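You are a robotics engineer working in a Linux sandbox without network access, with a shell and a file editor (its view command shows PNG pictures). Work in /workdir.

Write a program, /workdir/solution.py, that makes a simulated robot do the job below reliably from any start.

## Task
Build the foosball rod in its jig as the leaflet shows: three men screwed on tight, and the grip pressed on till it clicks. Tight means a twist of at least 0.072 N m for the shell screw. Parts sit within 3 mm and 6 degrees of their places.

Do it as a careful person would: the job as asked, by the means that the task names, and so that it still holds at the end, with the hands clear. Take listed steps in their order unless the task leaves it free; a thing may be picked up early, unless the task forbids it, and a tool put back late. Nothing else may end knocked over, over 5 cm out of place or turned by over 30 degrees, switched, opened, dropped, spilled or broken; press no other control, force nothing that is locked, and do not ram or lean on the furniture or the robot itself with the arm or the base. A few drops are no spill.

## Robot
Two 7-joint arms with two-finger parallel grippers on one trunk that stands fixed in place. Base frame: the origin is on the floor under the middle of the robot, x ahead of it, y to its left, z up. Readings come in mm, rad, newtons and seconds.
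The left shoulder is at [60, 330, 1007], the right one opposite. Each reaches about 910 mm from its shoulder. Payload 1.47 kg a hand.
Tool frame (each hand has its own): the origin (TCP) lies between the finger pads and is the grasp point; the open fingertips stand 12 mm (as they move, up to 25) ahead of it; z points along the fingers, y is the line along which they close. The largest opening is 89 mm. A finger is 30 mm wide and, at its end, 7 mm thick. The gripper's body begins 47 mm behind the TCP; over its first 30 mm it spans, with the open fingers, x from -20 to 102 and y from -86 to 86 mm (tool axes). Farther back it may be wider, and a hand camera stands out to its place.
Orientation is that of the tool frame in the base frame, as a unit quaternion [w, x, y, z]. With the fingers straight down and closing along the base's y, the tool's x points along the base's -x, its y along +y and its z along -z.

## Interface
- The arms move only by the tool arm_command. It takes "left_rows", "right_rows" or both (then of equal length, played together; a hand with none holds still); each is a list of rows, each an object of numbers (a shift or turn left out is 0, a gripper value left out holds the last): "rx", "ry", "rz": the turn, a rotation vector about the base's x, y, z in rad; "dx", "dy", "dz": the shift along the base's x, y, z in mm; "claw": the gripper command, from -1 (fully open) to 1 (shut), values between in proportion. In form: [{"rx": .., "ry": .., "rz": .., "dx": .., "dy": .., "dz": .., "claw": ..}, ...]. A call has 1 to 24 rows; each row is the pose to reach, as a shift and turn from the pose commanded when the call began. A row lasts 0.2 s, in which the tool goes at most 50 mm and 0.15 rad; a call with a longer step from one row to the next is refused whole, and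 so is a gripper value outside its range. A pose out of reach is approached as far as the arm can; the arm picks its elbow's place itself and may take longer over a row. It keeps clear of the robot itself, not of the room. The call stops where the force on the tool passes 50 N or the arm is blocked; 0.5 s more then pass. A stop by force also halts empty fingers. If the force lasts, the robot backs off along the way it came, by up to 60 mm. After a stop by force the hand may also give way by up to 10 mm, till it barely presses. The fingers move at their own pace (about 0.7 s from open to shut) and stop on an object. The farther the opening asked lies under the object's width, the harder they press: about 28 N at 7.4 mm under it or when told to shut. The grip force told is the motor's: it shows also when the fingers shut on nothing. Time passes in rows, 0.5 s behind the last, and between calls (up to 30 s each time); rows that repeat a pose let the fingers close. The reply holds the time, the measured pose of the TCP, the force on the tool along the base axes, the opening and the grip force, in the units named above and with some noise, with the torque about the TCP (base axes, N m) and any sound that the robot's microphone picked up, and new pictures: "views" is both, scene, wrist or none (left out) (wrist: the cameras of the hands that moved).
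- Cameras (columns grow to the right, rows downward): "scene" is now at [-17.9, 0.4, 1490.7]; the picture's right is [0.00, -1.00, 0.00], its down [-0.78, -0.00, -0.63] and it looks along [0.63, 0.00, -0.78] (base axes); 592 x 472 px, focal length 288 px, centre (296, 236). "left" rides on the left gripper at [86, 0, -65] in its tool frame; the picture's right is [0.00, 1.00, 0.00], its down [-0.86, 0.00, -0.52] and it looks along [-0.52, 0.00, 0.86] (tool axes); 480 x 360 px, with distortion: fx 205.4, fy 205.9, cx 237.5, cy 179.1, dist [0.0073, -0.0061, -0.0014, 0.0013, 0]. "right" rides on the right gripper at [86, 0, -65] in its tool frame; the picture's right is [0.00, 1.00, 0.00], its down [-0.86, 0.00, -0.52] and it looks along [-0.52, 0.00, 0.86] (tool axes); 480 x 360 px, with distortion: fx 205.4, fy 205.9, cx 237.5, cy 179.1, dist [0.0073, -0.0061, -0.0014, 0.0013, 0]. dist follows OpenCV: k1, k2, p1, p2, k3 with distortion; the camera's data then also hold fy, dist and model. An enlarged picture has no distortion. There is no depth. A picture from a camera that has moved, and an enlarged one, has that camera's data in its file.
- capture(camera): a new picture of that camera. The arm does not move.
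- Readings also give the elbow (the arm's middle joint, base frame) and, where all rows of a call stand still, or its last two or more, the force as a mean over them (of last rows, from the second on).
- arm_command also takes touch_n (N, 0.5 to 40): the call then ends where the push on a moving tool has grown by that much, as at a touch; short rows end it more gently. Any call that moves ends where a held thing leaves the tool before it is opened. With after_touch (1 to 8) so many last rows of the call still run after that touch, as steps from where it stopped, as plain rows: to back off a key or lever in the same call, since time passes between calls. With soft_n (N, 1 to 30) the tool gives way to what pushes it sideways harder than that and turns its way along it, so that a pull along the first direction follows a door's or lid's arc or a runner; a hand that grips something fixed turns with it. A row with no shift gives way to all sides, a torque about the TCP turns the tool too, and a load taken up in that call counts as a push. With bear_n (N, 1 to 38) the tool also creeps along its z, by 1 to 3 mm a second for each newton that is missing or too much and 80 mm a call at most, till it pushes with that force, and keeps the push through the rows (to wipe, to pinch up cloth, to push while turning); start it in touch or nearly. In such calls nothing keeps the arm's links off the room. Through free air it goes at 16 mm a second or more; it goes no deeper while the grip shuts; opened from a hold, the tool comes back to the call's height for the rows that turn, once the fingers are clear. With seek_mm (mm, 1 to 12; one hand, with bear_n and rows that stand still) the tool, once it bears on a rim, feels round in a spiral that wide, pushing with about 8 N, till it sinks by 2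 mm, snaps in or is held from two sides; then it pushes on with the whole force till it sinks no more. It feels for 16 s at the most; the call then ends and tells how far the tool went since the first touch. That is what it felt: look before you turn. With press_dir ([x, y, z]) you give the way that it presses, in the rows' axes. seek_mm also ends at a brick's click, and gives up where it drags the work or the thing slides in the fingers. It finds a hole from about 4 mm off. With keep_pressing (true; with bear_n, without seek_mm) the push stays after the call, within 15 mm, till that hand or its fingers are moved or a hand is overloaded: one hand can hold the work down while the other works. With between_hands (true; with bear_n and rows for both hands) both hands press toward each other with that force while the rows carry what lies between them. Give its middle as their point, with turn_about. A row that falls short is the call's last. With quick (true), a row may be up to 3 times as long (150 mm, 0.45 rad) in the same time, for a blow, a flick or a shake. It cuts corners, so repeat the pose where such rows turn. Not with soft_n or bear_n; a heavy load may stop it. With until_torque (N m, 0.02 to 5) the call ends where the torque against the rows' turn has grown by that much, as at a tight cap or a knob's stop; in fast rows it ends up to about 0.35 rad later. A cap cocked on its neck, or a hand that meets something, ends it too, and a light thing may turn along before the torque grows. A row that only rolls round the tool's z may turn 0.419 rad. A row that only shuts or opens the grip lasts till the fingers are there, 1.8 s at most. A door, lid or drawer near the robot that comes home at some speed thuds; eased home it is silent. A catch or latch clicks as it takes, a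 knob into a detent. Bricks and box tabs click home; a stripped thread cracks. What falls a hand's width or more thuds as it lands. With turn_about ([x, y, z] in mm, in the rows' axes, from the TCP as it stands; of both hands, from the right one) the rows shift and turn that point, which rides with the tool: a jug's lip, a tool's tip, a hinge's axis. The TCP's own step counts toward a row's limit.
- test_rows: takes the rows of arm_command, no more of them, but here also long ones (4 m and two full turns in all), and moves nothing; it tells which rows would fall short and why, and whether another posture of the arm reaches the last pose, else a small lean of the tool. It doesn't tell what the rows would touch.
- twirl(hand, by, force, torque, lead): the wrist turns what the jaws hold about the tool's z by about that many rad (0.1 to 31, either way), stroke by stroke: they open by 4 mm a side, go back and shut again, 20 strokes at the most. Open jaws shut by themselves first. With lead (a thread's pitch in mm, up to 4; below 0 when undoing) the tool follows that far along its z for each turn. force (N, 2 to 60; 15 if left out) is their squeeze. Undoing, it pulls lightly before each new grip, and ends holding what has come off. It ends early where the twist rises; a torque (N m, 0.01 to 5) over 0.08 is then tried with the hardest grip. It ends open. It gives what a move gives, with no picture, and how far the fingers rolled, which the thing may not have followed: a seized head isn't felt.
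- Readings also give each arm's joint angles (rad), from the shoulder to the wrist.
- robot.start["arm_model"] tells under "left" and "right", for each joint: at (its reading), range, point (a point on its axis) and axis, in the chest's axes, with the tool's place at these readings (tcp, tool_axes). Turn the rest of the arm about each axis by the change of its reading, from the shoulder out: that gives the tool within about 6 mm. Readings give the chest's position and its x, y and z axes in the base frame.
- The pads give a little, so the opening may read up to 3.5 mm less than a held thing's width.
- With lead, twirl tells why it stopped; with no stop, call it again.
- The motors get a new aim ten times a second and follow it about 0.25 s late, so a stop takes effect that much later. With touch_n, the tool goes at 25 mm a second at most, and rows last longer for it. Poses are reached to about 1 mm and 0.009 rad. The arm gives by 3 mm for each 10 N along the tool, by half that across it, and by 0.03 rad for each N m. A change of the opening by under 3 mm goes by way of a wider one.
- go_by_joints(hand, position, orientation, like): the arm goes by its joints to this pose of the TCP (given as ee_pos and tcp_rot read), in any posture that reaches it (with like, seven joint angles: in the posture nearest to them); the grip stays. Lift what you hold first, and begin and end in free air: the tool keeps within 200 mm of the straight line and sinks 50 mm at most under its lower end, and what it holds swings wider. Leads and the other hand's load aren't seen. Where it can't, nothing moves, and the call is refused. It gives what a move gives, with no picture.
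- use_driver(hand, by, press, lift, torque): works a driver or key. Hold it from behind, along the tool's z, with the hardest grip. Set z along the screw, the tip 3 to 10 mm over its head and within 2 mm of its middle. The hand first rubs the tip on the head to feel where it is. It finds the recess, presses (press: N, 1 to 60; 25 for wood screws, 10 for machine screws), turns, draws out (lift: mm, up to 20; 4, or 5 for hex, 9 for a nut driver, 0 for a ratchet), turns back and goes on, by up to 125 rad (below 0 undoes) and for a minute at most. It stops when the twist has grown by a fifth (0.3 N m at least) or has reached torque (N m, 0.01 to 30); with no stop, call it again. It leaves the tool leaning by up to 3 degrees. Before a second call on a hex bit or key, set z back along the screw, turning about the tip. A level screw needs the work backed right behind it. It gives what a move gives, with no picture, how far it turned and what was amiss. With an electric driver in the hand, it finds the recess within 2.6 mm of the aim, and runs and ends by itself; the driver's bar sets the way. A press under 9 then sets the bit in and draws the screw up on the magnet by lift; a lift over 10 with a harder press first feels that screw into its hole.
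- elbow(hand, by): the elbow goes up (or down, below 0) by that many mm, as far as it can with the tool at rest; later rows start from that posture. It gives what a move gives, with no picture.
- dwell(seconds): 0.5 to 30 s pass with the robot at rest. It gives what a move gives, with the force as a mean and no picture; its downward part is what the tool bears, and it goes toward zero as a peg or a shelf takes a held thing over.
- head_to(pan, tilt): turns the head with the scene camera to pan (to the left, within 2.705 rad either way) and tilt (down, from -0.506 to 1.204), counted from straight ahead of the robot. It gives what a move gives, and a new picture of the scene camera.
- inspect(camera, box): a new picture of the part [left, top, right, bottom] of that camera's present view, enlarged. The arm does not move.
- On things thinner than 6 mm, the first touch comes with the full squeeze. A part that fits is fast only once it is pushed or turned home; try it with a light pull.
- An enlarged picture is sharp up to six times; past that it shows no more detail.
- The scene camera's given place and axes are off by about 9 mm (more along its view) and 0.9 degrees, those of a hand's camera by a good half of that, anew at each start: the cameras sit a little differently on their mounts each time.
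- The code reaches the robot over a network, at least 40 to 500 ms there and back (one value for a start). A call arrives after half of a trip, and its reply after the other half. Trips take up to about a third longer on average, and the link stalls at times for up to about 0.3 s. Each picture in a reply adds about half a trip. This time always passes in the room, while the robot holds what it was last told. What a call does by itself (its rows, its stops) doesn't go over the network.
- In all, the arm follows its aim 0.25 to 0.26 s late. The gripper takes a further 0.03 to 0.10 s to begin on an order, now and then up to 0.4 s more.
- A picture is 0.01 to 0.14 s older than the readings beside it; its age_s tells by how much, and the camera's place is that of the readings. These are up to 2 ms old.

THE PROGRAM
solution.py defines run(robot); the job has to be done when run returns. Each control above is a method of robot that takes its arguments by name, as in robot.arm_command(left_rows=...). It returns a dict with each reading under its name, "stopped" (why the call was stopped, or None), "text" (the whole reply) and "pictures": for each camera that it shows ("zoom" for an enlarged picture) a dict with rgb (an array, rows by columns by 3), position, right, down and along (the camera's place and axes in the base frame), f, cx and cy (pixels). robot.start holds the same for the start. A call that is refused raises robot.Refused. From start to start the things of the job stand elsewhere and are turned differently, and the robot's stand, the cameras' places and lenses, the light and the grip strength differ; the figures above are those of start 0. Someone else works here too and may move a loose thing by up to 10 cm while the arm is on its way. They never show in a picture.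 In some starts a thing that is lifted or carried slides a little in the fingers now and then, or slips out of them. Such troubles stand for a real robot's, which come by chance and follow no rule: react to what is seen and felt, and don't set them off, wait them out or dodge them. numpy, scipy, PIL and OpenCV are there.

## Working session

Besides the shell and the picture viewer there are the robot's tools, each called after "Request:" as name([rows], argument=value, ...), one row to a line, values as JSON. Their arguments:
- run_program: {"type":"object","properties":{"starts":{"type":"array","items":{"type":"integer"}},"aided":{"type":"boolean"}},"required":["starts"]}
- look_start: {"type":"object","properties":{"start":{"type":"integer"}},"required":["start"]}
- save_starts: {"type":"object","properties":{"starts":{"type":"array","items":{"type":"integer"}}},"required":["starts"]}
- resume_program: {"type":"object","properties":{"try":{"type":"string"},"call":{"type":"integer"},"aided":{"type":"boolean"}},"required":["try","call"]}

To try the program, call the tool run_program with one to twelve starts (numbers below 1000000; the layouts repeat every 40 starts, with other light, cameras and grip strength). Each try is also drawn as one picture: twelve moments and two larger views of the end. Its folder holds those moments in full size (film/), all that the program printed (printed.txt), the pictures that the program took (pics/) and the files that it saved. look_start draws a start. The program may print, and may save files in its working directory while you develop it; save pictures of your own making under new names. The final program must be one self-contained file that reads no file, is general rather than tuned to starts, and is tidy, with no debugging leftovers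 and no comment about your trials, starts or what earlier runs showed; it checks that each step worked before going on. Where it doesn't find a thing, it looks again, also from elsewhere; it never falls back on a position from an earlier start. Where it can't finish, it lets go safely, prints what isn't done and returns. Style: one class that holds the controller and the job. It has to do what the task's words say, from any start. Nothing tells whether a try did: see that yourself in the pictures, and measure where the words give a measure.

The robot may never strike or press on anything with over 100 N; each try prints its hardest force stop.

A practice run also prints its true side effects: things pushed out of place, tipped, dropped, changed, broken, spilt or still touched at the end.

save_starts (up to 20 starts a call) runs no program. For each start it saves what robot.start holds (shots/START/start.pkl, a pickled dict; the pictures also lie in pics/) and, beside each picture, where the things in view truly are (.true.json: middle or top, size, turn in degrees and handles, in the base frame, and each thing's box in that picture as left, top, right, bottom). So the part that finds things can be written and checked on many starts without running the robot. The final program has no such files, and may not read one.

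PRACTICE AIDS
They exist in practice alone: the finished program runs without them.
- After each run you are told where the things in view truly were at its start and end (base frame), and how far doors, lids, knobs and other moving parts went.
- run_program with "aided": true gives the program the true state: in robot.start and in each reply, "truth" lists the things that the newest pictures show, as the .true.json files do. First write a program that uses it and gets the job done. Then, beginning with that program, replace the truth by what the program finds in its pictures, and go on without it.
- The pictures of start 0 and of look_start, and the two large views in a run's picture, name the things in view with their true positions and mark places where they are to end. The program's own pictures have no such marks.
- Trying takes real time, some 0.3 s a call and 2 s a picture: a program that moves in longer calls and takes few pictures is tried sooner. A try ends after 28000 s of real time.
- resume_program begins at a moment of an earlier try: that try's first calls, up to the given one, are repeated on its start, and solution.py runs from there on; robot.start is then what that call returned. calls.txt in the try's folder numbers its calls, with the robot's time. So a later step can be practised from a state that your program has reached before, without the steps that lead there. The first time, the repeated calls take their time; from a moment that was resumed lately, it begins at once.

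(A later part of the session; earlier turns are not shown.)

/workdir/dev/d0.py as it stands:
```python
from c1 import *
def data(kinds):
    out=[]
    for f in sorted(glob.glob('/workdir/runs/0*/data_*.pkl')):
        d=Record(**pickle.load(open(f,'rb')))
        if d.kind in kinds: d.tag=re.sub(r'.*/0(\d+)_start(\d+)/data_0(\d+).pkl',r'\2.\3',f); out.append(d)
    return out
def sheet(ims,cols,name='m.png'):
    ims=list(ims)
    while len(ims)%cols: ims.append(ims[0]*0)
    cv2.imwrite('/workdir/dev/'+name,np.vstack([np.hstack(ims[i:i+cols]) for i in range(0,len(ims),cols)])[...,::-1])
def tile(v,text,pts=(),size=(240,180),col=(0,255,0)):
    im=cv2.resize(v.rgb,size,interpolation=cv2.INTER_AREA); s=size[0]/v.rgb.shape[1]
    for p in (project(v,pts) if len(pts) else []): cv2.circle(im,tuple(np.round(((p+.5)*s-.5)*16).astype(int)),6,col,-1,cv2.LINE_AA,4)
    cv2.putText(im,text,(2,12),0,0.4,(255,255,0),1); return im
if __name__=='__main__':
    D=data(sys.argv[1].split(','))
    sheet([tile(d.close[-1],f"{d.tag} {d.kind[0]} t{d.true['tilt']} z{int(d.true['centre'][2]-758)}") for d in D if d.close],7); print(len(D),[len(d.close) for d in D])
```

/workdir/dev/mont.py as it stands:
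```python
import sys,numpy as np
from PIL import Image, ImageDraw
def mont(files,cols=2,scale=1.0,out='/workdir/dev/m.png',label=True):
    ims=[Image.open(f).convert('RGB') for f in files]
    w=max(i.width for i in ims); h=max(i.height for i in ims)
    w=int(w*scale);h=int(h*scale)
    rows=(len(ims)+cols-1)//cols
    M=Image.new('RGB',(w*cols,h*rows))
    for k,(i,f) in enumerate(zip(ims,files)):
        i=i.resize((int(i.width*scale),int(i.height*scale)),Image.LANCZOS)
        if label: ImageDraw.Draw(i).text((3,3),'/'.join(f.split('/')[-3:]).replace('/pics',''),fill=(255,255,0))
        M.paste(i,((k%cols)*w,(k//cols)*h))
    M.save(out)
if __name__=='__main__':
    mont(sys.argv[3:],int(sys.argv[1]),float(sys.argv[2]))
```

View /workdir/runs/041_start54/film.png

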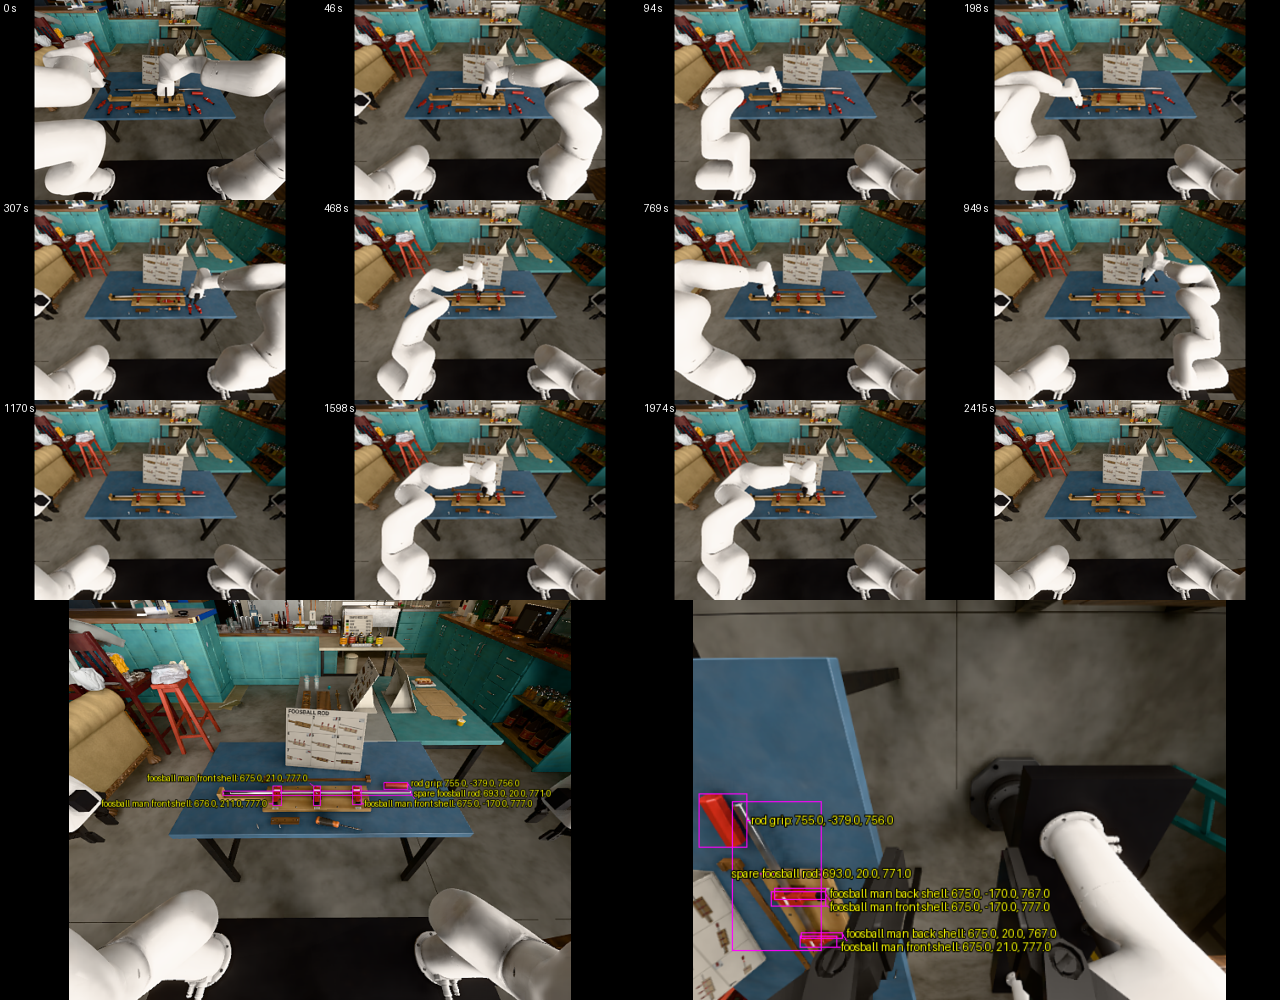

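```bash
cd /workdir; f=""; for s in 54 56 57; do f="$f $(ls runs/041_start$s/search_*driver.jpg | head -2)"; done; echo $f; python3 dev/mont.py 1 1.0 $f; sed -n 84,200p dev/p2_models.py
```

```text
runs/041_start54/search_0420_driver.jpg runs/041_start54/search_0427_driver.jpg runs/041_start56/search_0358_driver.jpg runs/041_start56/search_0367_driver.jpg runs/041_start57/search_0462_driver.jpg runs/041_start57/search_0471_driver.jpg
OCTAGON = GRIP_WIDTH / 2 / np.cos(np.pi / 8)
GRIP = lathe([(-55, OCTAGON - 2), (-53, OCTAGON), (53, OCTAGON), (55, OCTAGON - 2)], 8, np.pi / 8)
SCREW_HEAD = lathe([(22, HEAD_RADIUS), (24.7, HEAD_RADIUS), (26, 3.4)])
SCREW_SHANK = lathe([(0, 2.0), (0.6, SHANK_RADIUS), (22, SHANK_RADIUS)])
ROD = lathe([(-450, ROD_RADIUS), (450, ROD_RADIUS)], 12)
BUMPER = lathe([(415, 11.5), (440, 11.5)], 24)
DRIVER_TIP, HANDLE_WIDTH = np.array([103.0, 0.0, 0.0]), 33.0
BLADE_END = [(88, 3), (99, 2.5), (103, 0.6)]
DRIVER = [lathe([(-102, 6), (-100, 12), (-96, 15.5), (-90, 16.6), (-60, 16.6), (-42, 15.8), (-20, 12.6)], 24),
          lathe([(-20, 12.6), (-9, 13.8), (-4, 12.6), (-1, 9.5), (0, 5)], 24),
          lathe([(0, 3), *BLADE_END], 12)]
BODIES = {"back": BACK + [PEG], "front": FRONT, "grip": [GRIP], "screw": [SCREW_HEAD, SCREW_SHANK],
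          "rod": [ROD, BUMPER], "driver": DRIVER}
NOT_RED = {**BODIES, "back": BACK[3:], "front": [FRONT[3], STRIPE], "grip": []}
CLOUDS = {kind: np.vstack([filled(part, 6.0 if kind == "rod" else 3.0) for part in parts])
          for kind, parts in BODIES.items()}
FIXTURE_BODIES = [corners(x, y, (-PLATE_THICK, top)) for x, y, top in FIXTURES]
FIXTURE_MARKS = ([label + corners((-7, 7), (-15, 15), [0]) for label in LABELS]
                 + [bolt + np.c_[ring(4.5, 8), np.ones(8)] for bolt in BOLTS])
FIXTURE_CLOUD = np.vstack([filled(body, 5.0) for body in FIXTURE_BODIES])
LEAFLET = np.array([(x, y, z) for x, z in ((0, 0), (145, 0), (145, 268)) for y in (-213, 213)], float)
LEAFLET_CLOUD = filled(LEAFLET, 9.0)
MODELS = {
    "back": make_model(BACK[:3], [BACK[3], PEG], real=off_groove),
    "front": make_model(FRONT[:3], [FRONT[3]], [STRIPE], real=off_groove),
    "grip": make_model([GRIP]),
    "far screw": make_model([SCREW_HEAD, SCREW_SHANK], channel=whiteness, contrast=8.0, spacing=0.8),
    "standing screw": make_model([SCREW_HEAD, SCREW_SHANK], channel=colours_of, contrast=8.0, spacing=0.8),
    "screw": make_model([SCREW_HEAD, SCREW_SHANK * (1, 0.88, 0.88)], channel=tints_of, contrast=3.0, spacing=0.8),
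    "shank": make_model([SCREW_SHANK], [SCREW_HEAD], channel=colours_of, contrast=8.0, spacing=0.8),
    "driver": make_model(DRIVER, channel=colours_of, contrast=6.0, slack=1.0),
    "blade": make_model([lathe([(55, 3), *BLADE_END], 16)], [lathe([(0, 3), (55, 3)], 16)],
                        channel=colours_of, contrast=2.5, spacing=0.8),
    "bumper": make_model([BUMPER, lathe([(440, ROD_RADIUS), (449, ROD_RADIUS), (450, 7)], 24)],
                         [lathe([(300, ROD_RADIUS), (415, ROD_RADIUS)], 24)], channel=colours_of, contrast=6.0),
}
IN_HAND = {  # the model that shows how a thing sits in the fingers, how freely and how far it may have moved
    "screw": ("shank", (0.5, 0.6, 0.8, 0.001, 0.03, 0.03), 4),
    "driver": ("driver", (0.7, 0.8, 2.0, 0.001, 0.03, 0.015), 4),
    **{kind: (kind, (3, 0.3, 2, 0.005, 0.1, 0.005), 8) for kind in ("back", "front", "grip")},
}
SEARCH = {  # the map that shows a thing, the thing's points on it, the search's step, and its pitches and rolls
    "screw": (steel_map, np.vstack([lathe([(x, 1.0) for x in range(1, 22, 3)], 2), lathe([(24, 3.0)], 6)]), 1.5,
              (-np.pi / 2, -1.05, -0.75, -0.4, -0.09, 0.5, np.pi / 2), [0]),
    "grip": (red_map, filled(GRIP * 0.92, 13), 3.0, (0, 0.35, 0.7), (0, np.pi / 8)),
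    "driver": (handle_map, filled(np.vstack(DRIVER[:2]) * (1, 0.85, 0.85), 13), 3.0, (-0.25, 0.05, 0.35), [0]),
    **{kind: (red_map, np.vstack([filled(part, 10) for part in BODIES[kind][:3]]), 3.0,
              (-0.35, 0, 0.35), np.arange(4) * np.pi / 2) for kind in SHELLS},
}
STANDING = turn((0, -np.pi / 2, 0))
DRIVER_IN_HAND = pose((-55.9, 0, 28.2), turn((0, np.pi + 0.27, 0)))


def make_thing(kind, place, share=1.0, stray=False, done=False):
    """share tells how much of its outline shows; a stray one has turned up where it was not before."""
    return Record(kind=kind, pose=place, share=share, stray=stray, sure=True, done=done)


def laid(kind, rotation):
    """The pose in which a thing, so turned, touches the plane z = 0."""
    return pose(-UP * (CLOUDS[kind] @ rotation[2]).min(), rotation)


RESTING = {"screw": pose(UP * 1.7, turn((0, -0.11, 0))), "driver": laid("driver", turn((0, 0.07, 0))),
           **{kind: laid(kind, np.eye(3)) for kind in (*SHELLS, "grip")}}


def middle_of(thing):
    return apply(thing.pose, CLOUDS[thing.kind].mean(0))


def is_standing(thing):
    return thing.kind == "screw" and thing.pose[2, 0] > 0.95


def upper_roll(thing):
    """The turn about a thing's length that takes its z to the side that faces up."""
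    roll = np.arctan2(-thing.pose[2, 1], thing.pose[2, 2])
    return np.round(roll / (np.pi / 2)) * np.pi / 2 if thing.kind in SHELLS else roll


def is_overturned(thing):
    return thing.kind in SHELLS and upper_roll(thing) != 0


def resting(thing):
    """How a thing would rest on the plane z = 0, with the side up that is up now."""
    if is_overturned(thing):
        return laid(thing.kind, turn((-upper_roll(thing), 0, 0)))
    return laid("screw", STANDING) if is_standing(thing) else RESTING[thing.kind]


def toppling(shell):
    """A pose on the plane z = 0, within reach of an overturned shell's, from which it falls right side up."""
    if np.cos(upper_roll(shell)) < -0.5:
        return pose((-49, 0, 0)) @ laid(shell.kind, turn((0, -1.2, 0)))
    return laid(shell.kind, turn((-0.85 * np.sign(upper_roll(shell)), 0, 0)))


def level_freedom(thing, shift):
    """How freely the pose of a thing is fitted that may have slid and turned on its floor."""
    return (0.2, shift, shift, 0.001, 0.001, 0.001) if is_standing(thing) else (shift, shift, 0.2, 0.003, 0.003, 0.1)


def rolled_up(thing):
    """A thing's pose, with its z near the top if it is round."""
    roll = 0 if thing.kind in SHELLS else np.round(upper_roll(thing) / (np.pi / 4)) * np.pi / 4
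    return thing.pose @ pose(rotation=turn((roll, 0, 0)))


def come_to_rest(screw, floor):
    """The pose near a screw's in which it lies or stands on a level floor."""
    level = flat((0, 0, floor), yaw_of(screw.pose)) @ resting(screw)
    return shifted(level, (middle_of(screw) - middle_of(make_thing("screw", level))) * (1, 1, 0))


# ------------------------------------------------------------------- the robot
```

View /workdir/dev/m.png

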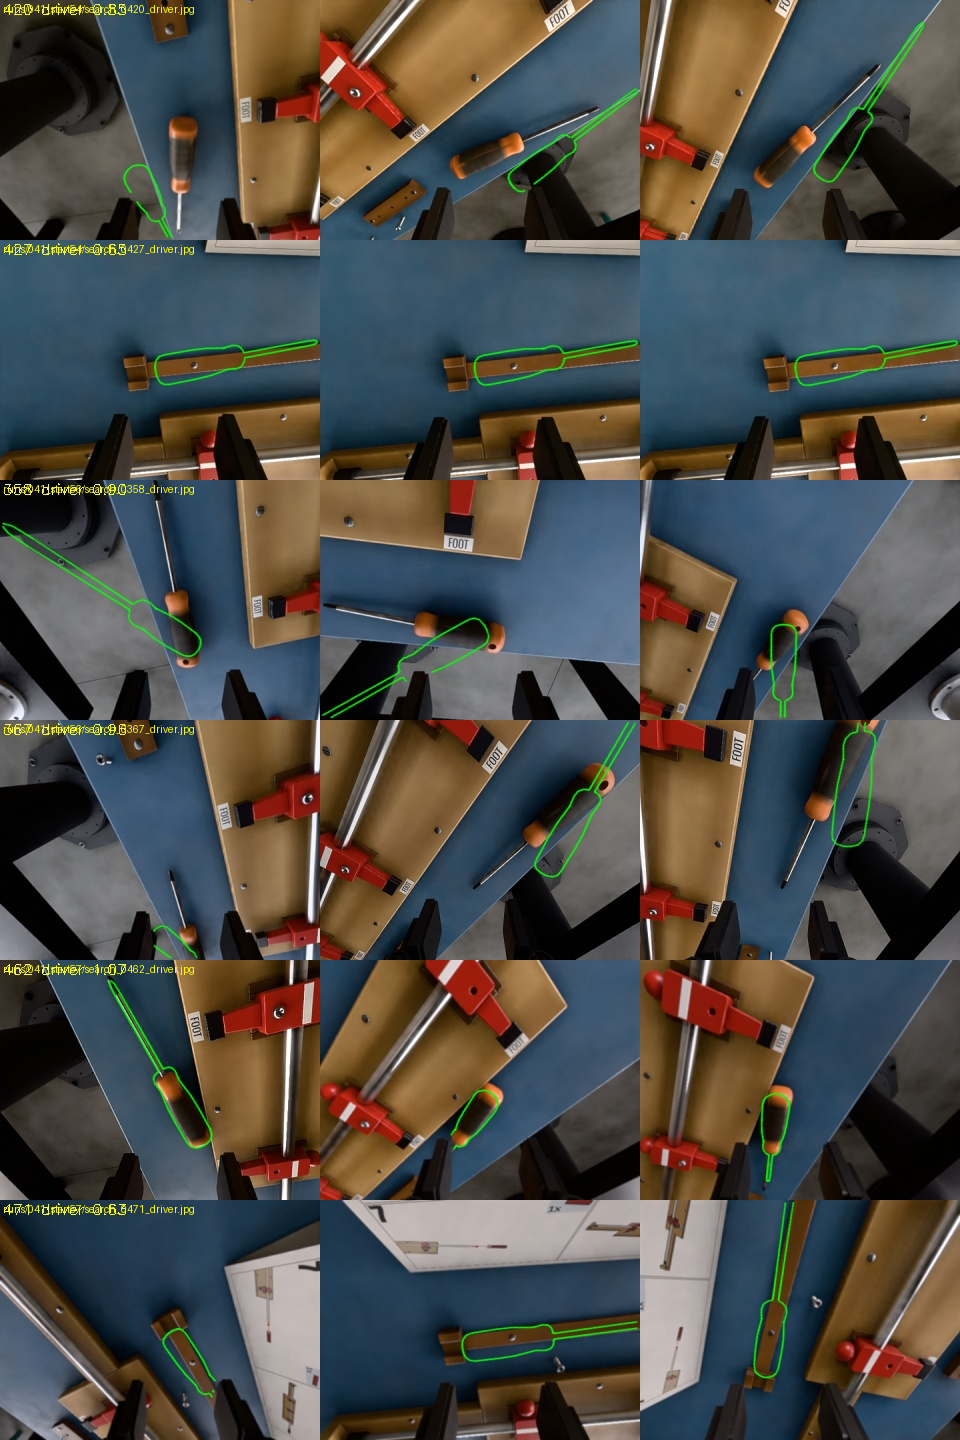

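```bash
cd /workdir; sed -n 236,541p dev/p2_models.py
```

```text
@lru_cache
def hand_boxes(opening):
    body = [((-22, -60, -80), (22, 60, -40)), ((-45, -45, -260), (45, 45, -75)),
            ((20, -45, -110), (110, 45, -47))]
    return np.concatenate([finger_boxes(opening), body])


def box_corners(box):
    return corners(*np.transpose(box))


@lru_cache
def hand_corners(opening):
    """The corners of the hand's boxes, those of the two fingertips first."""
    return np.vstack([box_corners(box) for box in hand_boxes(opening)])


def tree_of(points):
    return cKDTree(points, balanced_tree=False, compact_nodes=False)


def box_clearance(boxes, points):
    """The least distance from the points to the boxes; below 0 where one is inside."""
    if not len(points):
        return 99.0
    beyond = np.maximum(boxes[:, None, 0] - points, points - boxes[:, None, 1])
    return float((np.linalg.norm(np.maximum(beyond, 0), axis=2) + np.minimum(beyond.max(2), 0)).min())


# ---------------------------------------------------------------- recognition

def find_label(view, frame, window, step):
    """The pixel at the middle of the FOOT label that lies near the frame's origin, or None."""
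    half = np.array(LABEL_SIZE) / 2
    size, rim = np.round(2 * half[::-1] / step).astype(int), int(round(1.5 / step))
    pattern = np.zeros(size + 2 * rim, np.float32)
    pattern[rim:-rim, rim:-rim] = 1
    matches = []
    for height in np.arange(-(window // 8), window // 8 + 1) * 6:
        grid = plan_grid(shifted(frame, UP * height), half + window + 3, step)
        colours, seen = plan_picture([view], grid)
        white = cv2.morphologyEx(colours.min(2), cv2.MORPH_CLOSE, np.ones((rim * 3 // 4 * 2 + 1,) * 2, np.uint8))
        _, score, _, (column, row) = cv2.minMaxLoc(cv2.matchTemplate(white, pattern, cv2.TM_CCOEFF_NORMED))
        if seen[row:row + pattern.shape[0], column:column + pattern.shape[1]].all():
            matches.append((score, grid[0, 0], white, column + rim, row + rim))
    if not matches or max(match[0] for match in matches) < 0.65:
        return None
    _, origin, white, column, row = max(matches, key=lambda match: match[0])

    def edge(profile, guess):
        """Where the profile falls fastest near the guess."""
        fall = -np.gradient(cv2.GaussianBlur(profile[None], (0, 0), 1.0)[0])
        low = max(guess - rim + 1, 1)
        k = low + int(np.argmax(fall[low:min(guess + rim - 1, len(fall) - 1)]))
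        return step * (k + np.clip(peak_offset(*fall[k - 1:k + 2]), -1, 1))

    # The label's near edge is not used: the plate's bright rim runs beside it.
    x = edge(white[row + rim // 2:row + size[0] - rim // 2].mean(0), column + size[1]) - half[0]
    along = white[:, column + rim:column + size[1] - rim].mean(1)
    first, last = edge(-along, row), edge(along, row + size[0])
    if abs(last - first - LABEL_SIZE[1]) > 1.0 + 1.5 / pixels_per_mm(view, frame[:3, 3]):
        return None
    return project(view, origin + frame[:3, :3] @ (x, (first + last) / 2, 0))


def turned_patterns(pattern, count, span=2 * np.pi):
    """A square pattern turned about its middle, with each turn's angle."""
    middle = (pattern.shape[0] - 1) / 2
    for angle in (np.arange(count) - count // 2) * span / count:
        matrix = cv2.getRotationMatrix2D((middle, middle), -np.degrees(angle), 1.0)
        yield angle, cv2.warpAffine(pattern, matrix, pattern.shape)


def best_matches(image, pattern, count, span=2 * np.pi):
    """For each pixel the best score of the turned pattern there, and that turn."""
    best, angles = np.full(image.shape, -np.inf, np.float32), np.zeros(image.shape)
    for angle, turned in turned_patterns(pattern, count, span):
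        score = cv2.filter2D(image, -1, turned, borderType=cv2.BORDER_CONSTANT)
        angles[score > best] = angle
        best = np.maximum(best, score)
    return best, angles


def footprint(parts, radius, step, margin, holes=()):
    """A pattern that sums to 1 on the parts' plan and counts a margin round it against it."""
    size = int(radius / step)
    mask = np.zeros((2 * size + 1, 2 * size + 1), np.uint8)
    for value, bodies in ((1, parts), (0, holes)):
        for body in bodies:
            hull = cv2.convexHull(np.round((body[:, :2] / step + size) * 16).astype(np.int32))
            cv2.fillConvexPoly(mask, hull, value, shift=4)
    around = cv2.dilate(mask, np.ones((3, 3), np.uint8), iterations=round(margin / step)) - mask
    return (mask / mask.sum() - 0.5 * around / around.sum()).astype(np.float32)


def find_jig(view, height):
    """A first pose of the jig, from its wooden outline in the scene picture."""
    step = 4.0
    grid = plan_grid(flat((650, 0, height), 0), (500, 900), step)
    colours, _ = plan_picture([view], grid)
    red, green, blue = np.moveaxis(colours, 2, 0)
    wood = ((green > 1.25 * blue) & (red > green) & (red < 1.7 * green) & (green > 50)).astype(np.float32)
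    pattern = footprint([corners(x, y, [0]) for x, y, _ in FIXTURES[:2]], 500, step, 16)
    score, angles = best_matches(wood, pattern, 41, 1.2)
    best = np.unravel_index(np.argmax(score), score.shape)
    return flat(grid[best], angles[best]) if score[best] > 0.45 else None


def has_stripe(views, place):
    points = apply(place, corners((3, 4.5, 6), np.linspace(-10, 10, 6), [SHELL_THICK]))
    beside = apply(place, corners((-9, -6), np.linspace(-10, 10, 6), [SHELL_THICK]))
    stripe, seen = plan_picture(views, points[None])
    face, face_seen = plan_picture(views, beside[None])
    if not (seen.any() and face_seen.any()):
        return False
    return bool(np.median(stripe[seen][:, 1]) > 1.2 * np.median(face[face_seen][:, 1]) + 15
                and np.median(redness(stripe)[seen]) < 0.5 * np.median(redness(face)[face_seen]))


def find_red_parts(views, frame, half, support):
    """The shells and grips that lie round a frame's origin; support gives the height under a point."""
    step = 2.0
    grid = plan_grid(shifted(frame, UP * 8), half, step)
    colours, _ = plan_picture(views, grid)
    red = np.clip((redness(colours) - 15) / 25, 0, 1) * (colours[..., 1] - colours[..., 2] < 0.22 * colours[..., 0])
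    red = red.astype(np.float32)
    guesses = []
    for shape, parts in (("shell", BACK[:3]), ("grip", [GRIP])):
        score, angles = best_matches(red, footprint(parts, 76, step, 8), 36)
        peaks = (score > 0.5) & (score == cv2.dilate(score, np.ones((9, 9), np.uint8)))
        guesses += [(score[i], shape, grid[i], angles[i] + yaw_of(frame)) for i in zip(*np.nonzero(peaks))]
    found = []
    for _, shape, point, yaw in sorted(guesses, key=lambda guess: -guess[0])[:40]:
        body = apply(flat(point, yaw), (-5, 0, 0))
        if any(thing.share > 0.8 and thing.tree.query(body)[0] < 14 for thing in found):
            continue
        showing = [view for view in views if in_picture(view, project(view, point), -20)]
        for kind in ("grip",) if shape == "grip" else ("back", "front"):
            middle = support(point) + (SHELL_THICK if shape == "shell" else GRIP_WIDTH) / 2
            start = at_height(showing[0], project(showing[0], point), middle) if showing else point
            place, share = fit_outline(showing, MODELS[kind], flat((*start[:2], support(point)), yaw) @ RESTING[kind],
                                       (10, 10, 0.1, 0.001, 0.001, 0.2), (7, 4, 2, 1))
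            if share > 0.5 and (kind == "grip" or has_stripe(showing, flat(
                    (*place[:2, 3], support(point)), yaw_of(place))) == (kind == "front")):
                found.append(Record(kind=kind, pose=place, share=share, tree=cKDTree(apply(place, CLOUDS[kind]))))
    things = []
    for thing in sorted(found, key=lambda thing: -thing.share):
        core = apply(thing.pose, [(x, 0, 0) for x in (-40, -20, 0, 20)])
        if all(np.sum(other.tree.query(core)[0] < 16) < 2 for other in things):
            things.append(thing)
    return [make_thing(thing.kind, thing.pose) for thing in things]


def bore_contrast(view, end):
    """How much darker a grip's end is within than at its rim: near 0 on the closed end, 0.2 or more on the bore."""
    red = cv2.GaussianBlur(np.log(view.rgb[..., 0] + 10.0), (0, 0), 1.5)
    rim, core = (sample(red, project(view, apply(end, lathe([(0, radius) for radius in radii], 24)))[None])
                 for radii in ((10.8, 12), (2, 4, 6)))
    return np.median(rim) - np.percentile(core, 20)


def bodies_of(kind, place):
    return [apply(place, body) for body in BODIES[kind]]


def find_screws(views, frame, half, support, known):
    """The screws that stand round a frame's origin, the likeliest first; known are the bodies of other things."""
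    found = []
    for view in views:
        scale = middle_scale(view, frame[2, 3])
        white = cv2.GaussianBlur(whiteness(view.rgb), (0, 0), 0.5 * scale)
        wide, narrow = disc(7 * scale), disc(2 * scale)
        relief = cv2.morphologyEx(cv2.morphologyEx(white, cv2.MORPH_CLOSE, narrow), cv2.MORPH_TOPHAT, wide)
        bright = (relief > np.maximum(22, 0.5 * cv2.dilate(relief, narrow))).astype(np.uint8)
        bright[silhouette(view, view.hidden + known) > 0] = 0
        _, labels, stats, middles = cv2.connectedComponentsWithStats(bright)
        areas = stats[:, cv2.CC_STAT_AREA] / scale ** 2
        for label in np.nonzero((areas > 30) & (areas < 320))[0]:
            point, blob = at_height(view, middles[label], frame[2, 3] + 10), labels == label
            if np.any(np.abs(apply(inverse(frame), point)[:2]) > half):
                continue
            mask = blob.astype(np.uint8)
            around = cv2.dilate(mask, wide) > cv2.dilate(mask, narrow)
            red, _, blue = view.rgb[blob].mean(0)
            if red < 1.6 * blue and np.percentile(white[around], 80) < np.median(white[blob]) - 25:
                guess = pose(at_height(view, middles[label], support(point) + 16) - UP * 16, STANDING)
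                place, _ = fit_outline([view], MODELS["far screw"], guess, (0.01, 1.5, 1.5, 0.001, 0.001, 0.001), (1.5, 1))
                cover = silhouette(view, bodies_of("screw", place)) > 0
                found.append((np.sum(cover & blob) / np.sum(cover | blob), place))
    return [make_thing("screw", place) for overlap, place in sorted(found, key=lambda fit: -fit[0]) if overlap > 0.4]


def off_table(views, grid, size):
    """Where a patch of at least this many cells lacks the table's tint."""
    colours, seen = plan_picture(views, grid)
    tint = np.log((colours[..., 2] + 8) / (colours[..., 0] + 8))
    odd = seen & (tint < 0.4 * np.percentile(tint[seen], 70))
    return cv2.morphologyEx(odd.astype(np.uint8), cv2.MORPH_OPEN, np.ones((size, size), np.uint8)) > 0


def find_leaflet(views, table):
    """The pose of the leaflet's stand behind the rod's rest, from its lower edge, or None."""
    grid = plan_grid(table @ pose((246, 0, 0)), (84, 450), 3.0)
    paper = off_table(views, grid, 7)
    rows = max(np.split(np.arange(len(paper)), np.nonzero(paper.sum(1) < 8)[0]), key=len)[1:]
    if len(rows) < 100:
        return None
    edge = apply(inverse(table), grid[rows, paper[rows].argmax(1)])
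    inner = edge[len(edge) // 5:-len(edge) // 5]
    slope, offset = np.polyfit(inner[:, 1], inner[:, 0], 1)
    along = edge[edge[:, 0] < offset + slope * edge[:, 1] + 12, 1]
    half = LEAFLET[:, 1].max() / np.hypot(1, slope)
    y = along.max() - half if slope > 0 else along.min() + half
    return table @ flat((offset + slope * y, y, 0), -np.arctan(slope))


def find_drivers(views, frame, half, support):
    """The screwdriver, told by its handle's orange ends and dark middle; a list of one or none."""
    step, turns = 3.0, 72
    grid = plan_grid(shifted(frame, UP * 20), half, step)
    colours, seen = plan_picture(views, grid)
    red, green, blue = np.moveaxis(colours, 2, 0)
    orange = (red > 1.55 * green) & (red > 2 * blue) & (green - blue > 0.12 * red)
    dark = off_table(views, grid, 1) & (colours.max(2) < np.median(colours.max(2)[seen])) & (red < 1.7 * blue)
    ends, middle = ([corners(x, (-y, y), [0]) for x, y in spans]
                    for spans in ([((-49, -35), 13), ((27, 49), 12)], [((-31, 22), 14)]))
    scores = np.array([[cv2.filter2D(mask.astype(np.float32), -1, turned)
                        for _, turned in turned_patterns(footprint(parts, 63, step, 9), turns)]
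                       for mask, parts in ((orange, ends), (dark, middle))])
    score = np.sqrt(np.maximum(scores, 0).prod(0))
    index, row, column = np.unravel_index(np.argmax(score), score.shape)
    point, yaw = grid[row, column], 2 * np.pi * index / turns + yaw_of(frame)
    fits = [fit_outline(views, MODELS["driver"], flat((*point[:2], support(point)), way) @ pose((51, 0, 0)) @ RESTING["driver"],
                        (8, 8, 0.1, 0.001, 0.001, 0.1), (8, 4, 2, 1)) for way in (yaw, yaw + np.pi)]
    place, share = max(fits, key=lambda fit: fit[1])
    return [make_thing("driver", place)] if score.max() > 0.25 and share > 0.5 else []


def find_patches(views, kind, frame, half, known):
    """Points round a frame's origin where stuff of a kind shows that no known body explains; the largest first."""
    stuff, _, step, _, _ = SEARCH[kind]
    peaks = []
    for view in views:
        scale = middle_scale(view, frame[2, 3])
        image = cv2.morphologyEx(stuff(view.rgb, scale), cv2.MORPH_OPEN, disc(scale))
        image[cv2.dilate(silhouette(view, view.hidden + known), disc(2 * scale)) > 0] = 0
        density = cv2.GaussianBlur(image, (0, 0), 4 * step * scale, borderType=cv2.BORDER_CONSTANT)
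        for row, column in np.argwhere((density > 0.15) & (density == cv2.dilate(density, disc(4)))):
            peaks.append((density[row, column], at_height(view, (column, row), frame[2, 3] + PLATE_THICK)))
    return [point for _, point in sorted(peaks, key=lambda peak: -peak[0])
            if np.all(np.abs(apply(inverse(frame), point)[:2]) < half)]


def search_pose(views, kind, centre, support, known):
    """The thing of a kind, lying anyhow near a point, that fits several views best; and how well, up to 2."""
    stuff, points, step, pitches, rolls = SEARCH[kind]
    middle, span = points.mean(0), 16
    rim = int(np.linalg.norm(points - middle, axis=1).max() / step) + 1
    axis = np.arange(-rim - span, rim + span + 1) * step
    grid = centre + np.stack(np.meshgrid(axis, axis, axis, indexing="ij"), -1)
    images = []
    for view in views:
        scale = pixels_per_mm(view, centre)
        image = cv2.GaussianBlur(stuff(view.rgb, scale), (0, 0), 0.4 * step * scale)
        image[silhouette(view, view.hidden + known) > 0] = 0.3
        image[[0, -1]] = image[:, [0, -1]] = 0.3
        images.append(image)

    def shown(places):
        seen = np.mean([sample(image, project(view, places)) for view, image in zip(views, images)], 0)
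        return seen * (places[..., 2] > support(places) - 2)

    volume = shown(grid.reshape(len(axis), -1, 3)).reshape(grid.shape[:3])
    windows = np.lib.stride_tricks.sliding_window_view(volume, (2 * span + 1,) * 3)
    fits = []

    def fit(guess, freedom, bonus=0.0):
        reaches = np.array([3, 2, 1, 0.5, 0.25]) * step + 0.3
        thing = make_thing(kind, *fit_outline(views, MODELS[kind], guess, freedom, reaches), stray=True)
        thing.pose = rolled_up(thing)
        fits.append((thing, thing.share + shown(apply(thing.pose, points[None])).mean() + bonus - 0.1 * is_overturned(thing)))

    for roll in rolls:
        guesses = []
        for yaw, pitch in product(np.arange(36) * np.pi / 18, pitches):
            rotation = turn(UP * yaw) @ turn((0, pitch, 0)) @ turn((roll, 0, 0))
            score = sum(windows[tuple(cell)] for cell in np.round((points - middle) @ rotation.T / step).astype(int) + rim)
            best = np.unravel_index(np.argmax(score), score.shape)
            guesses.append((score[best], pose(grid[tuple(np.add(best, rim))] - rotation @ middle, rotation)))
        for _ in range(4 if len(rolls) > 1 else 8):
            guess = max(guesses, key=lambda guess: guess[0])[1]
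            guesses = [other for other in guesses if other[1][:3, 0] @ guess[:3, 0] < 0.96]
            fit(guess, [2 * step] * 3 + [0.4, 0.25, 0.2])
    for screw, _ in list(fits) if kind == "screw" else []:
        fit(come_to_rest(screw, support(middle_of(screw))), level_freedom(screw, 3.0), 0.15)
    return max(fits, key=lambda fit: fit[1])


def find_clutter(views, table, known):
    """Points of whatever else lies on the table."""
    height = 32.0
    grid = plan_grid(table @ pose((*np.mean(TABLE, 1), height / 2)), np.ptp(TABLE, axis=1) / 2 - 12, 3.0)
    hidden = [grown(body, 5) for body in known]
    points = grid[off_table([Record(**{**vars(view), "hidden": hidden}) for view in views], grid, 4)]
    return np.vstack([points + UP * z for z in (-height / 4, height / 8, height / 2)])
```

```bash
cd /workdir; sed -n 75,383p dev/p1_geo.py; cat dev/d13.py dev/ed.py
```

```text
    return yaw_of(turn(-lean) @ rotation[:3, :3]), lean


def gap(a, b):
    """How far two poses lie apart; a turn counts as at an arm of 100 mm."""
    return np.linalg.norm(np.r_[a[:3, 3] - b[:3, 3], 100 * turn_vector(a[:3, :3] @ b[:3, :3].T)])


def corners(x, y, z):
    return np.array([(a, b, c) for a in x for b in y for c in z], float)


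def grown(body, margin):
    """A convex body made wider in plan."""
    return (body[:, None] + corners((-margin, margin), (-margin, margin), [0])).reshape(-1, 3)


def ring(radius, count=16, phase=0.0):
    angles = phase + np.arange(count) * 2 * np.pi / count
    return radius * np.c_[np.cos(angles), np.sin(angles)]


def lathe(profile, count=16, phase=0.0):
    """Points of a body round the x axis, from pairs of (x, radius)."""
    return np.vstack([np.c_[np.full(count, x), ring(r, count, phase)] for x, r in profile])


# ------------------------------------------------------------------- cameras

def make_view(picture, mount_error=np.zeros(6)):
    """A picture with its camera, the camera's mounting error taken out."""
    axes = np.array([picture["right"], picture["down"], picture["along"]]).T
    axes = Rotation.from_matrix(axes).as_matrix()
    return Record(
        picture=picture, rgb=picture["rgb"], hidden=[],
        position=np.array(picture["position"], float) + axes @ mount_error[:3],
        axes=axes @ turn(mount_error[3:]),
        f=np.array([picture["f"], picture.get("fy", picture["f"])]),
        centre=np.array([picture["cx"], picture["cy"]]) - 0.5,
        dist=np.array(picture.get("dist", np.zeros(5)), float))


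def distortion(view, xy):
    k1, k2, p1, p2, _ = view.dist
    x, y = xy[..., 0], xy[..., 1]
    r2 = np.minimum(x * x + y * y, 3.0)
    radial = k1 * r2 + k2 * r2 * r2
    return np.stack([x * radial + 2 * p1 * x * y + p2 * (r2 + 2 * x * x),
                     y * radial + p1 * (r2 + 2 * y * y) + 2 * p2 * x * y], -1)


def project(view, points):
    local = (np.asarray(points, float) - view.position) @ view.axes
    xy = local[..., :2] / np.maximum(local[..., 2:], 1.0)
    if view.dist.any():
        xy = xy + distortion(view, xy)
    return xy * view.f + view.centre


def ray(view, pixel):
    seen = xy = (np.asarray(pixel, float) - view.centre) / view.f
    for _ in range(3):
        xy = seen - distortion(view, xy)
    return np.concatenate([xy, np.ones_like(xy[..., :1])], -1) @ view.axes.T


def at_height(view, pixel, z):
    direction = ray(view, pixel)
    return view.position + direction * ((z - view.position[2]) / direction[..., 2:])


def in_picture(view, pixels, margin=2):
    size = np.array(view.rgb.shape[1::-1])
    return np.all((pixels >= margin) & (pixels <= size - 1 - margin), -1)


def pixels_per_mm(view, point):
    return view.f[0] / max((np.asarray(point) - view.position) @ view.axes[:, 2], 1.0)


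def sample(image, pixels):
    pixels = np.clip(pixels, -1e4, 1e4).astype(np.float32)
    return cv2.remap(image, pixels[..., 0], pixels[..., 1], cv2.INTER_LINEAR,
                     borderMode=cv2.BORDER_REPLICATE)


def plan_grid(frame, half, step):
    """Points on a frame's xy plane: x grows with the columns, y with the rows."""
    x, y = (np.arange(-round(h / step), round(h / step) + 1) * step for h in half)
    x, y = np.meshgrid(x, y)
    return apply(frame, np.stack([x, y, np.zeros_like(x)], -1))


def plan_picture(views, grid):
    """The views' colours on a grid of points, and where any view sees them."""
    colours = np.zeros(grid.shape, np.float32)
    seen = np.zeros(grid.shape[:2], bool)
    for view in views:
        pixels = project(view, grid)
        shown = in_picture(view, pixels, 0) & ~seen
        if view.hidden:
            shown &= sample(silhouette(view, view.hidden), pixels) == 0
        colours[shown] = sample(view.rgb, pixels)[shown]
        seen |= shown
    return colours, seen


def in_front(view, body):
    """The part of a convex body that lies well in front of the camera."""
    depth = (body - view.position) @ view.axes[:, 2] - 30
    far, near = body[depth > 0, None], body[depth <= 0]
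    share = depth[depth > 0, None] / (depth[depth > 0, None] - depth[depth <= 0])
    return np.vstack([far[:, 0], (far + share[..., None] * (near - far)).reshape(-1, 3)])


def silhouette(view, bodies):
    """The pixels that convex bodies cover."""
    mask = np.zeros(view.rgb.shape[:2], np.uint8)
    for body in bodies:
        pixels = project(view, in_front(view, body))
        if len(pixels):
            cv2.fillConvexPoly(mask, cv2.convexHull(np.round(pixels * 8).astype(np.int32)), 255, shift=3)
    return mask


def disc(radius):
    return cv2.getStructuringElement(cv2.MORPH_ELLIPSE, (round(radius) * 2 + 1,) * 2)


def middle_scale(view, z):
    """Pixels per mm in the middle of a picture of a level surface."""
    return pixels_per_mm(view, at_height(view, np.array(view.rgb.shape[1::-1]) / 2, z))


def redness(rgb):
    """High on the red plastic, also under glare; near zero on wood, steel and table."""
    rgb = rgb.astype(np.float32)
    return rgb[..., 0] - 2 * rgb[..., 1] + rgb[..., 2]


def colours_of(rgb):
    return 60 * np.log(rgb.astype(np.float32) + 30)


def tints_of(rgb):
    """The colours with most of their brightness taken out, so that shadow and glare count little."""
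    colours = 60 * np.log(rgb.astype(np.float32) + 10)
    return colours - 0.85 * colours.mean(-1, keepdims=True)


def whiteness(rgb):
    """High on steel and paper, low on all that is coloured or dark; on a logarithmic scale."""
    return 60 * np.log(rgb.min(-1).astype(np.float32) + 15)


def red_map(rgb, scale):
    """1 on the red parts, their stripes and holes included; 0 elsewhere."""
    red, green, blue = np.moveaxis(rgb.astype(np.float32), 2, 0)
    image = np.clip(redness(rgb) / (0.12 * red + 8) - 0.6, 0, 1) * (green - blue < 0.22 * red)
    return cv2.morphologyEx(cv2.morphologyEx(image, cv2.MORPH_OPEN, disc(0.8 * scale)), cv2.MORPH_CLOSE, disc(4.5 * scale))


def steel_map(rgb, scale):
    """1 on narrow things that are greyer than the wood, plastic or table round them; 0 elsewhere."""
    rgb = cv2.GaussianBlur(rgb.astype(np.float32), (0, 0), 0.5 * scale) + 8
    tint = np.log(rgb[..., 2] / rgb[..., 0])
    warm, cool = (cv2.morphologyEx(tint, way, disc(6.5 * scale)) for way in (cv2.MORPH_OPEN, cv2.MORPH_CLOSE))
    greyer = np.maximum((tint - warm) / np.maximum(-warm, 0.5) * (warm < -0.35),
                        (cool - tint) / np.maximum(cool, 0.5) * (cool > 0.1))
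    return np.clip(4 * greyer - 0.6, 0, 1) * (tint < 0.35) * (tint > -0.9)


def handle_map(rgb, scale):
    """1 on the screwdriver's handle: its orange ends and the dark grey near them; 0 elsewhere."""
    rgb = cv2.GaussianBlur(rgb.astype(np.float32), (0, 0), 0.7 * scale)
    red, green, blue = np.moveaxis(rgb, 2, 0)
    orange = (red > 1.55 * green) & (green - blue > 0.21 * red) & (red > np.median(rgb.max(2)))
    orange = cv2.morphologyEx(orange.astype(np.uint8), cv2.MORPH_OPEN, disc(3 * scale))
    grey = (red < 2 * blue + 8) & (blue < 1.2 * red + 2) & (red < 1.3 * np.median(rgb.max(2)))
    handle = orange | grey & (cv2.distanceTransform(1 - orange, cv2.DIST_L2, 3) < 50 * scale)
    handle = cv2.morphologyEx(handle.astype(np.float32), cv2.MORPH_OPEN, disc(2 * scale))
    return cv2.morphologyEx(handle, cv2.MORPH_CLOSE, disc(4 * scale))


def peak_offset(before, at, after):
    return 0.5 * (before - after) / np.minimum(before - 2 * at + after, -1e-6)


# --------------------------------------------------------------- outline fit

def edge_points(solid, pixels, spacing):
    """Points along a closed chain of corners, with their outward normals."""
    points, normals = [], []
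    middle = pixels.mean(0)
    for i in range(len(solid)):
        j = (i + 1) % len(solid)
        along = pixels[j] - pixels[i]
        length = np.linalg.norm(along)
        if length < 0.3 * spacing:
            continue
        normal = np.array([along[1], -along[0]]) / length
        normal *= np.sign(normal @ (pixels[i] - middle))
        count = int(min(max(1, round(length / spacing)), 80))
        share = (np.arange(count)[:, None] + 0.5) / count
        points.append(solid[i] + share * (solid[j] - solid[i]))
        normals.append(np.tile(normal, (count, 1)))
    if not points:
        return np.zeros((0, 3)), np.zeros((0, 2))
    return np.vstack(points), np.vstack(normals)


def depth_inside(hull, pixels):
    """How far each pixel lies inside a convex polygon (below 0 outside)."""
    along = np.roll(hull, -1, 0) - hull
    normals = np.c_[along[:, 1], -along[:, 0]]
    normals /= np.maximum(np.linalg.norm(normals, axis=1, keepdims=True), 1e-9)
    normals *= np.sign(((hull - hull.mean(0)) * normals).sum(1, keepdims=True))
    return ((hull * normals).sum(1) - pixels @ normals.T).min(1)


def outline(view, model, place):
    """The model's visible border points (its own frame) and their normals in the picture."""
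    scale = pixels_per_mm(view, place[:3, 3])
    spacing = max(model.spacing * scale, 2.0)
    hulls = []
    for part in model.parts + model.covers:
        pixels = project(view, apply(place, part))
        order = cv2.convexHull(pixels.astype(np.float32), returnPoints=False)[:, 0]
        hulls.append((part[order], pixels[order]))
    points, normals = [], []
    for i, (solid, hull) in enumerate(hulls[:len(model.parts)]):
        found, normal = edge_points(solid, hull, spacing)
        pixels = project(view, apply(place, found))
        keep = model.real(found)
        for j, (_, other) in enumerate(hulls):
            if j != i and len(other) > 2:
                keep &= depth_inside(other, pixels + normal * 0.8 * scale) < -0.3 * scale
        points.append(found[keep])
        normals.append(normal[keep])
    for mark in model.marks:
        if (view.position - apply(place, mark[0])) @ place[:3, 2] > 0:
            found, normal = edge_points(mark, project(view, apply(place, mark)), spacing / 2)
            points.append(found)
            normals.append(-normal)
    points, normals = np.vstack(points), np.vstack(normals)
    pixels = project(view, apply(place, points))
    keep = in_picture(view, pixels, 3)
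    if view.hidden and len(points):
        keep &= sample(silhouette(view, view.hidden), pixels[None])[0] == 0
    return points[keep], normals[keep]


def find_edges(image, pixels, normals, reach, least):
    """Along each normal: the offset of the steepest fall of the image, and whether it is clear."""
    steps = np.arange(-int(reach) - 2, int(reach) + 3, dtype=float)
    profiles = sample(image, pixels[:, None] + steps[None, :, None] * normals[:, None])
    fall = (profiles[:, :-2] - profiles[:, 2:]).reshape(len(pixels), len(steps) - 2, -1)
    fall = fall[..., 0] if fall.shape[2] == 1 else np.linalg.norm(fall, axis=2)
    steps = steps[1:-1]
    best = 1 + np.argmax((fall * (1 - 0.4 * np.abs(steps) / steps[-1]))[:, 1:-1], 1)
    before, at, after = (fall[np.arange(len(best)), best + k] for k in (-1, 0, 1))
    clear = (at > least) & (at >= 0.9 * np.maximum(before, after))
    return steps[best] + np.clip(peak_offset(before, at, after), -1, 1), clear


def fit_outline(views, model, guess, freedom, reaches=(4, 2, 1, 0.7)):
    """Fits a model's pose to its borders in the views.

    freedom is the guess's uncertainty along and about the model's own axes.
    Gives the pose and the share of the border that was found where it belongs.
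    """
    images = [cv2.GaussianBlur(model.channel(view.rgb), (0, 0), 1.0) for view in views]
    freedom, change = np.asarray(freedom, float), np.zeros(6)

    def placed(values):
        return guess @ pose(values[:3] * freedom[:3], turn(values[3:] * freedom[3:]))

    share = 0.0
    for reach in reaches:
        place, matches, total = placed(change), [], 0
        for view, image in zip(views, images):
            points, normals = outline(view, model, place)
            if not len(points):
                continue
            scale = pixels_per_mm(view, place[:3, 3])
            pixels = project(view, apply(place, points))
            offsets, clear = find_edges(image, pixels, normals, max(reach * scale, 2), model.contrast)
            targets = pixels + offsets[:, None] * normals
            matches.append((view, points[clear], normals[clear], targets[clear], scale))
            total += len(points)
        if sum(len(match[1]) for match in matches) < 10:
            return place, 0.0

        def misses(values):
            return np.concatenate([
                ((project(view, apply(placed(values), points)) - targets) * normals).sum(1) / scale
                for view, points, normals, targets, scale in matches])

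        for _ in range(4):
            miss = misses(change)
            slope = np.array([(misses(change + 1e-3 * e) - miss) / 1e-3 for e in np.eye(6)]).T
            weight = 1 / (1 + (miss / (0.25 * reach)) ** 2) / 0.4 ** 2
            change -= np.linalg.solve(slope.T @ (slope * weight[:, None]) + np.eye(6),
                                      slope.T @ (miss * weight) + change)
        grain = max(1 / match[4] for match in matches)
        share = np.sum(np.abs(misses(change)) < model.slack + 0.5 * grain) / total
    return placed(change), share


from d1 import *
for f in sorted(glob.glob('/workdir/runs/039_*/search_*screw.pkl')):
    views,kind,centre,jig,known=pickle.load(open(f,'rb')); b=RodBuilder.__new__(RodBuilder); b.jig=jig
    t,s=search_pose(views,kind,centre,b.support,known+[apply(jig,m) for m in FIXTURE_MARKS])
    print(f[-33:-10],round(s,2),round(t.share,2),b.in_jig(middle_of(t)).round(1),t.pose[:3,0].round(2))
def sub(path, old, new, count=1):
    s=open(path).read()
    assert s.count(old)>=1, (path, old)
    assert count!=1 or s.count(old)==1, ('many', old)
    open(path,'w').write(s.replace(old,new))
def block(path, start, end, new):
    s=open(path).read()
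    i=s.index(start); j=s.index(end,i) if end else len(s)
    open(path,'w').write(s[:i]+new+s[j:])
P1,P2,P3,P4=('/workdir/dev/'+p for p in ('p1_geo.py','p2_models.py','p3_core.py','p4_job.py'))
```

```bash
cd /workdir; grep -E "^(DROP|LANDED) driver" runs/041_start5[57]/log.txt | cut -c1-170; cat dev/d1.py | head -20; sed -n 15,75p dev/p1_geo.py; python3 dev/mont.py 2 1.0 runs/041_start55/film/$(ls runs/041_start55/film | grep -v json | tail -3 | head -1) runs/041_start57/film/$(ls runs/041_start57/film | grep -v json| tail -3 | head -1); ls runs/041_start55/film
```

```text
runs/041_start55/log.txt:DROP driver from [-136.  -87.   63.]
runs/041_start55/log.txt:LANDED driver (array([-142.,  -89.,   -3.]), 87.0, 0) mine (array([-144., -127.,   -3.]), 87, np.float64(0.93))
runs/041_start55/log.txt:DROP driver from [-161.  -95.   45.]
runs/041_start55/log.txt:LANDED driver (array([-163., -102.,   -3.]), -111.0, 22) mine (array([-150.,  -66.,   -5.]), -110, np.float64(0.95))
runs/041_start55/log.txt:DROP driver from [ -24. -183.  191.]
runs/041_start55/log.txt:LANDED driver (array([ -48., -174.,  124.]), -44.0, 99) mine None
runs/041_start57/log.txt:DROP driver from [-147.  -29.   73.]
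runs/041_start57/log.txt:LANDED driver (array([-129.,  -41.,   -6.]), 100.0, 101) mine None
runs/041_start57/log.txt:DROP driver from [-155.  136.  176.]
runs/041_start57/log.txt:LANDED driver None mine None
from d0 import *
def builder(d):
    b=RodBuilder.__new__(RodBuilder); b.jig=d.jig; b.held=dict.fromkeys(HANDS); b.clutter=d.clutter; b.failed_grasps=[]
    b.things=[t for t in d.others if t.done or t.kind=='rod']
    return b
def crop(views,c,r,pts=(),text='',size=(200,160)):
    v=max(views,key=lambda v:-abs(project(v,c)[0]-v.rgb.shape[1]/2)); s=size[0]/(2*r*pixels_per_mm(v,c)); q=project(v,c)
    M=np.array([[s,0,size[0]/2-s*q[0]],[0,s,size[1]/2-s*q[1]]]); im=cv2.warpAffine(v.rgb,M,size,flags=cv2.INTER_CUBIC)
    for p in (project(v,pts) if len(pts) else []): cv2.circle(im,tuple(np.round((M@[*p,1])*16).astype(int)),8,(0,255,0),-1,cv2.LINE_AA,4)
    cv2.putText(im,text,(2,12),0,0.4,(255,255,0),1); return im
if __name__=='__main__':
    ims=[]
    for d in data(['screw']):
        b=builder(d); table=shifted(b.jig,-UP*PLATE_THICK); c=np.array(d.true['centre'])
        leaflet=find_leaflet(d.scene,table)
        b.recognise(d.scene,table@pose((*np.mean(TABLE,1),0)),np.ptp(TABLE,axis=1)/2,[] if leaflet is None else [apply(leaflet,LEAFLET)])
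        S=b.loose('screw'); m=min(S,key=lambda s:np.linalg.norm(apply(s.pose,(13,0,0))-c),default=None)
        e=np.linalg.norm(apply(m.pose,(13,0,0))-c) if m else 999
        ims.append(crop(d.scene,c,30,apply(m.pose,[(0,0,0),(26,0,0)]) if m else (),f"{d.tag} e{e:.0f} n{len(S)} s{m.share if m else 0:.2f}"))
    sheet(ims,8)
# ------------------------------------------------------------------ geometry

UP = np.array([0.0, 0.0, 1.0])


def turn(vector):
    return cv2.Rodrigues(np.array(vector, float))[0]


def turn_vector(matrix):
    return Rotation.from_matrix(matrix).as_rotvec()


def pose(position=(0, 0, 0), rotation=np.eye(3)):
    matrix = np.eye(4)
    matrix[:3, :3], matrix[:3, 3] = rotation, position
    return matrix


def flat(position, yaw):
    return pose(position, turn(UP * yaw))


def shifted(matrix, shift):
    return pose(matrix[:3, 3] + shift, matrix[:3, :3])


def inverse(matrix):
    return pose(-matrix[:3, :3].T @ matrix[:3, 3], matrix[:3, :3].T)


def apply(matrix, points):
    return np.asarray(points, float) @ matrix[:3, :3].T + matrix[:3, 3]


def yaw_of(matrix):
    return np.arctan2(matrix[1, 0], matrix[0, 0])


def unit(vector):
    return np.asarray(vector, float) / max(np.linalg.norm(vector), 1e-9)


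def wrap(angle):
    return (angle + np.pi) % (2 * np.pi) - np.pi


def swing(a, b):
    """The smallest turn, as a vector, that takes direction a to direction b."""
    axis = np.array([a[1] * b[2] - a[2] * b[1], a[2] * b[0] - a[0] * b[2], a[0] * b[1] - a[1] * b[0]])
    return unit(axis) * np.arctan2(np.linalg.norm(axis), np.dot(a, b))


def tool_axes(heading, lean=(0, 0, 0)):
    """Fingers down, the camera's side toward heading, then leaned by a turn."""
    return turn(lean) @ turn(UP * heading) @ np.diag([1.0, -1.0, -1.0])


def heading_and_lean(rotation):
    lean = swing(-UP, rotation[:3, 2])
    return yaw_of(turn(-lean) @ rotation[:3, :3]), lean
00_0s.png
01_49s.png
02_123s.png
03_194s.png
04_307s.png
05_471s.png
06_874s.png
07_1196s.png
08_1513s.png
09_1867s.png
10_2550s.png
11_2886s.png
```

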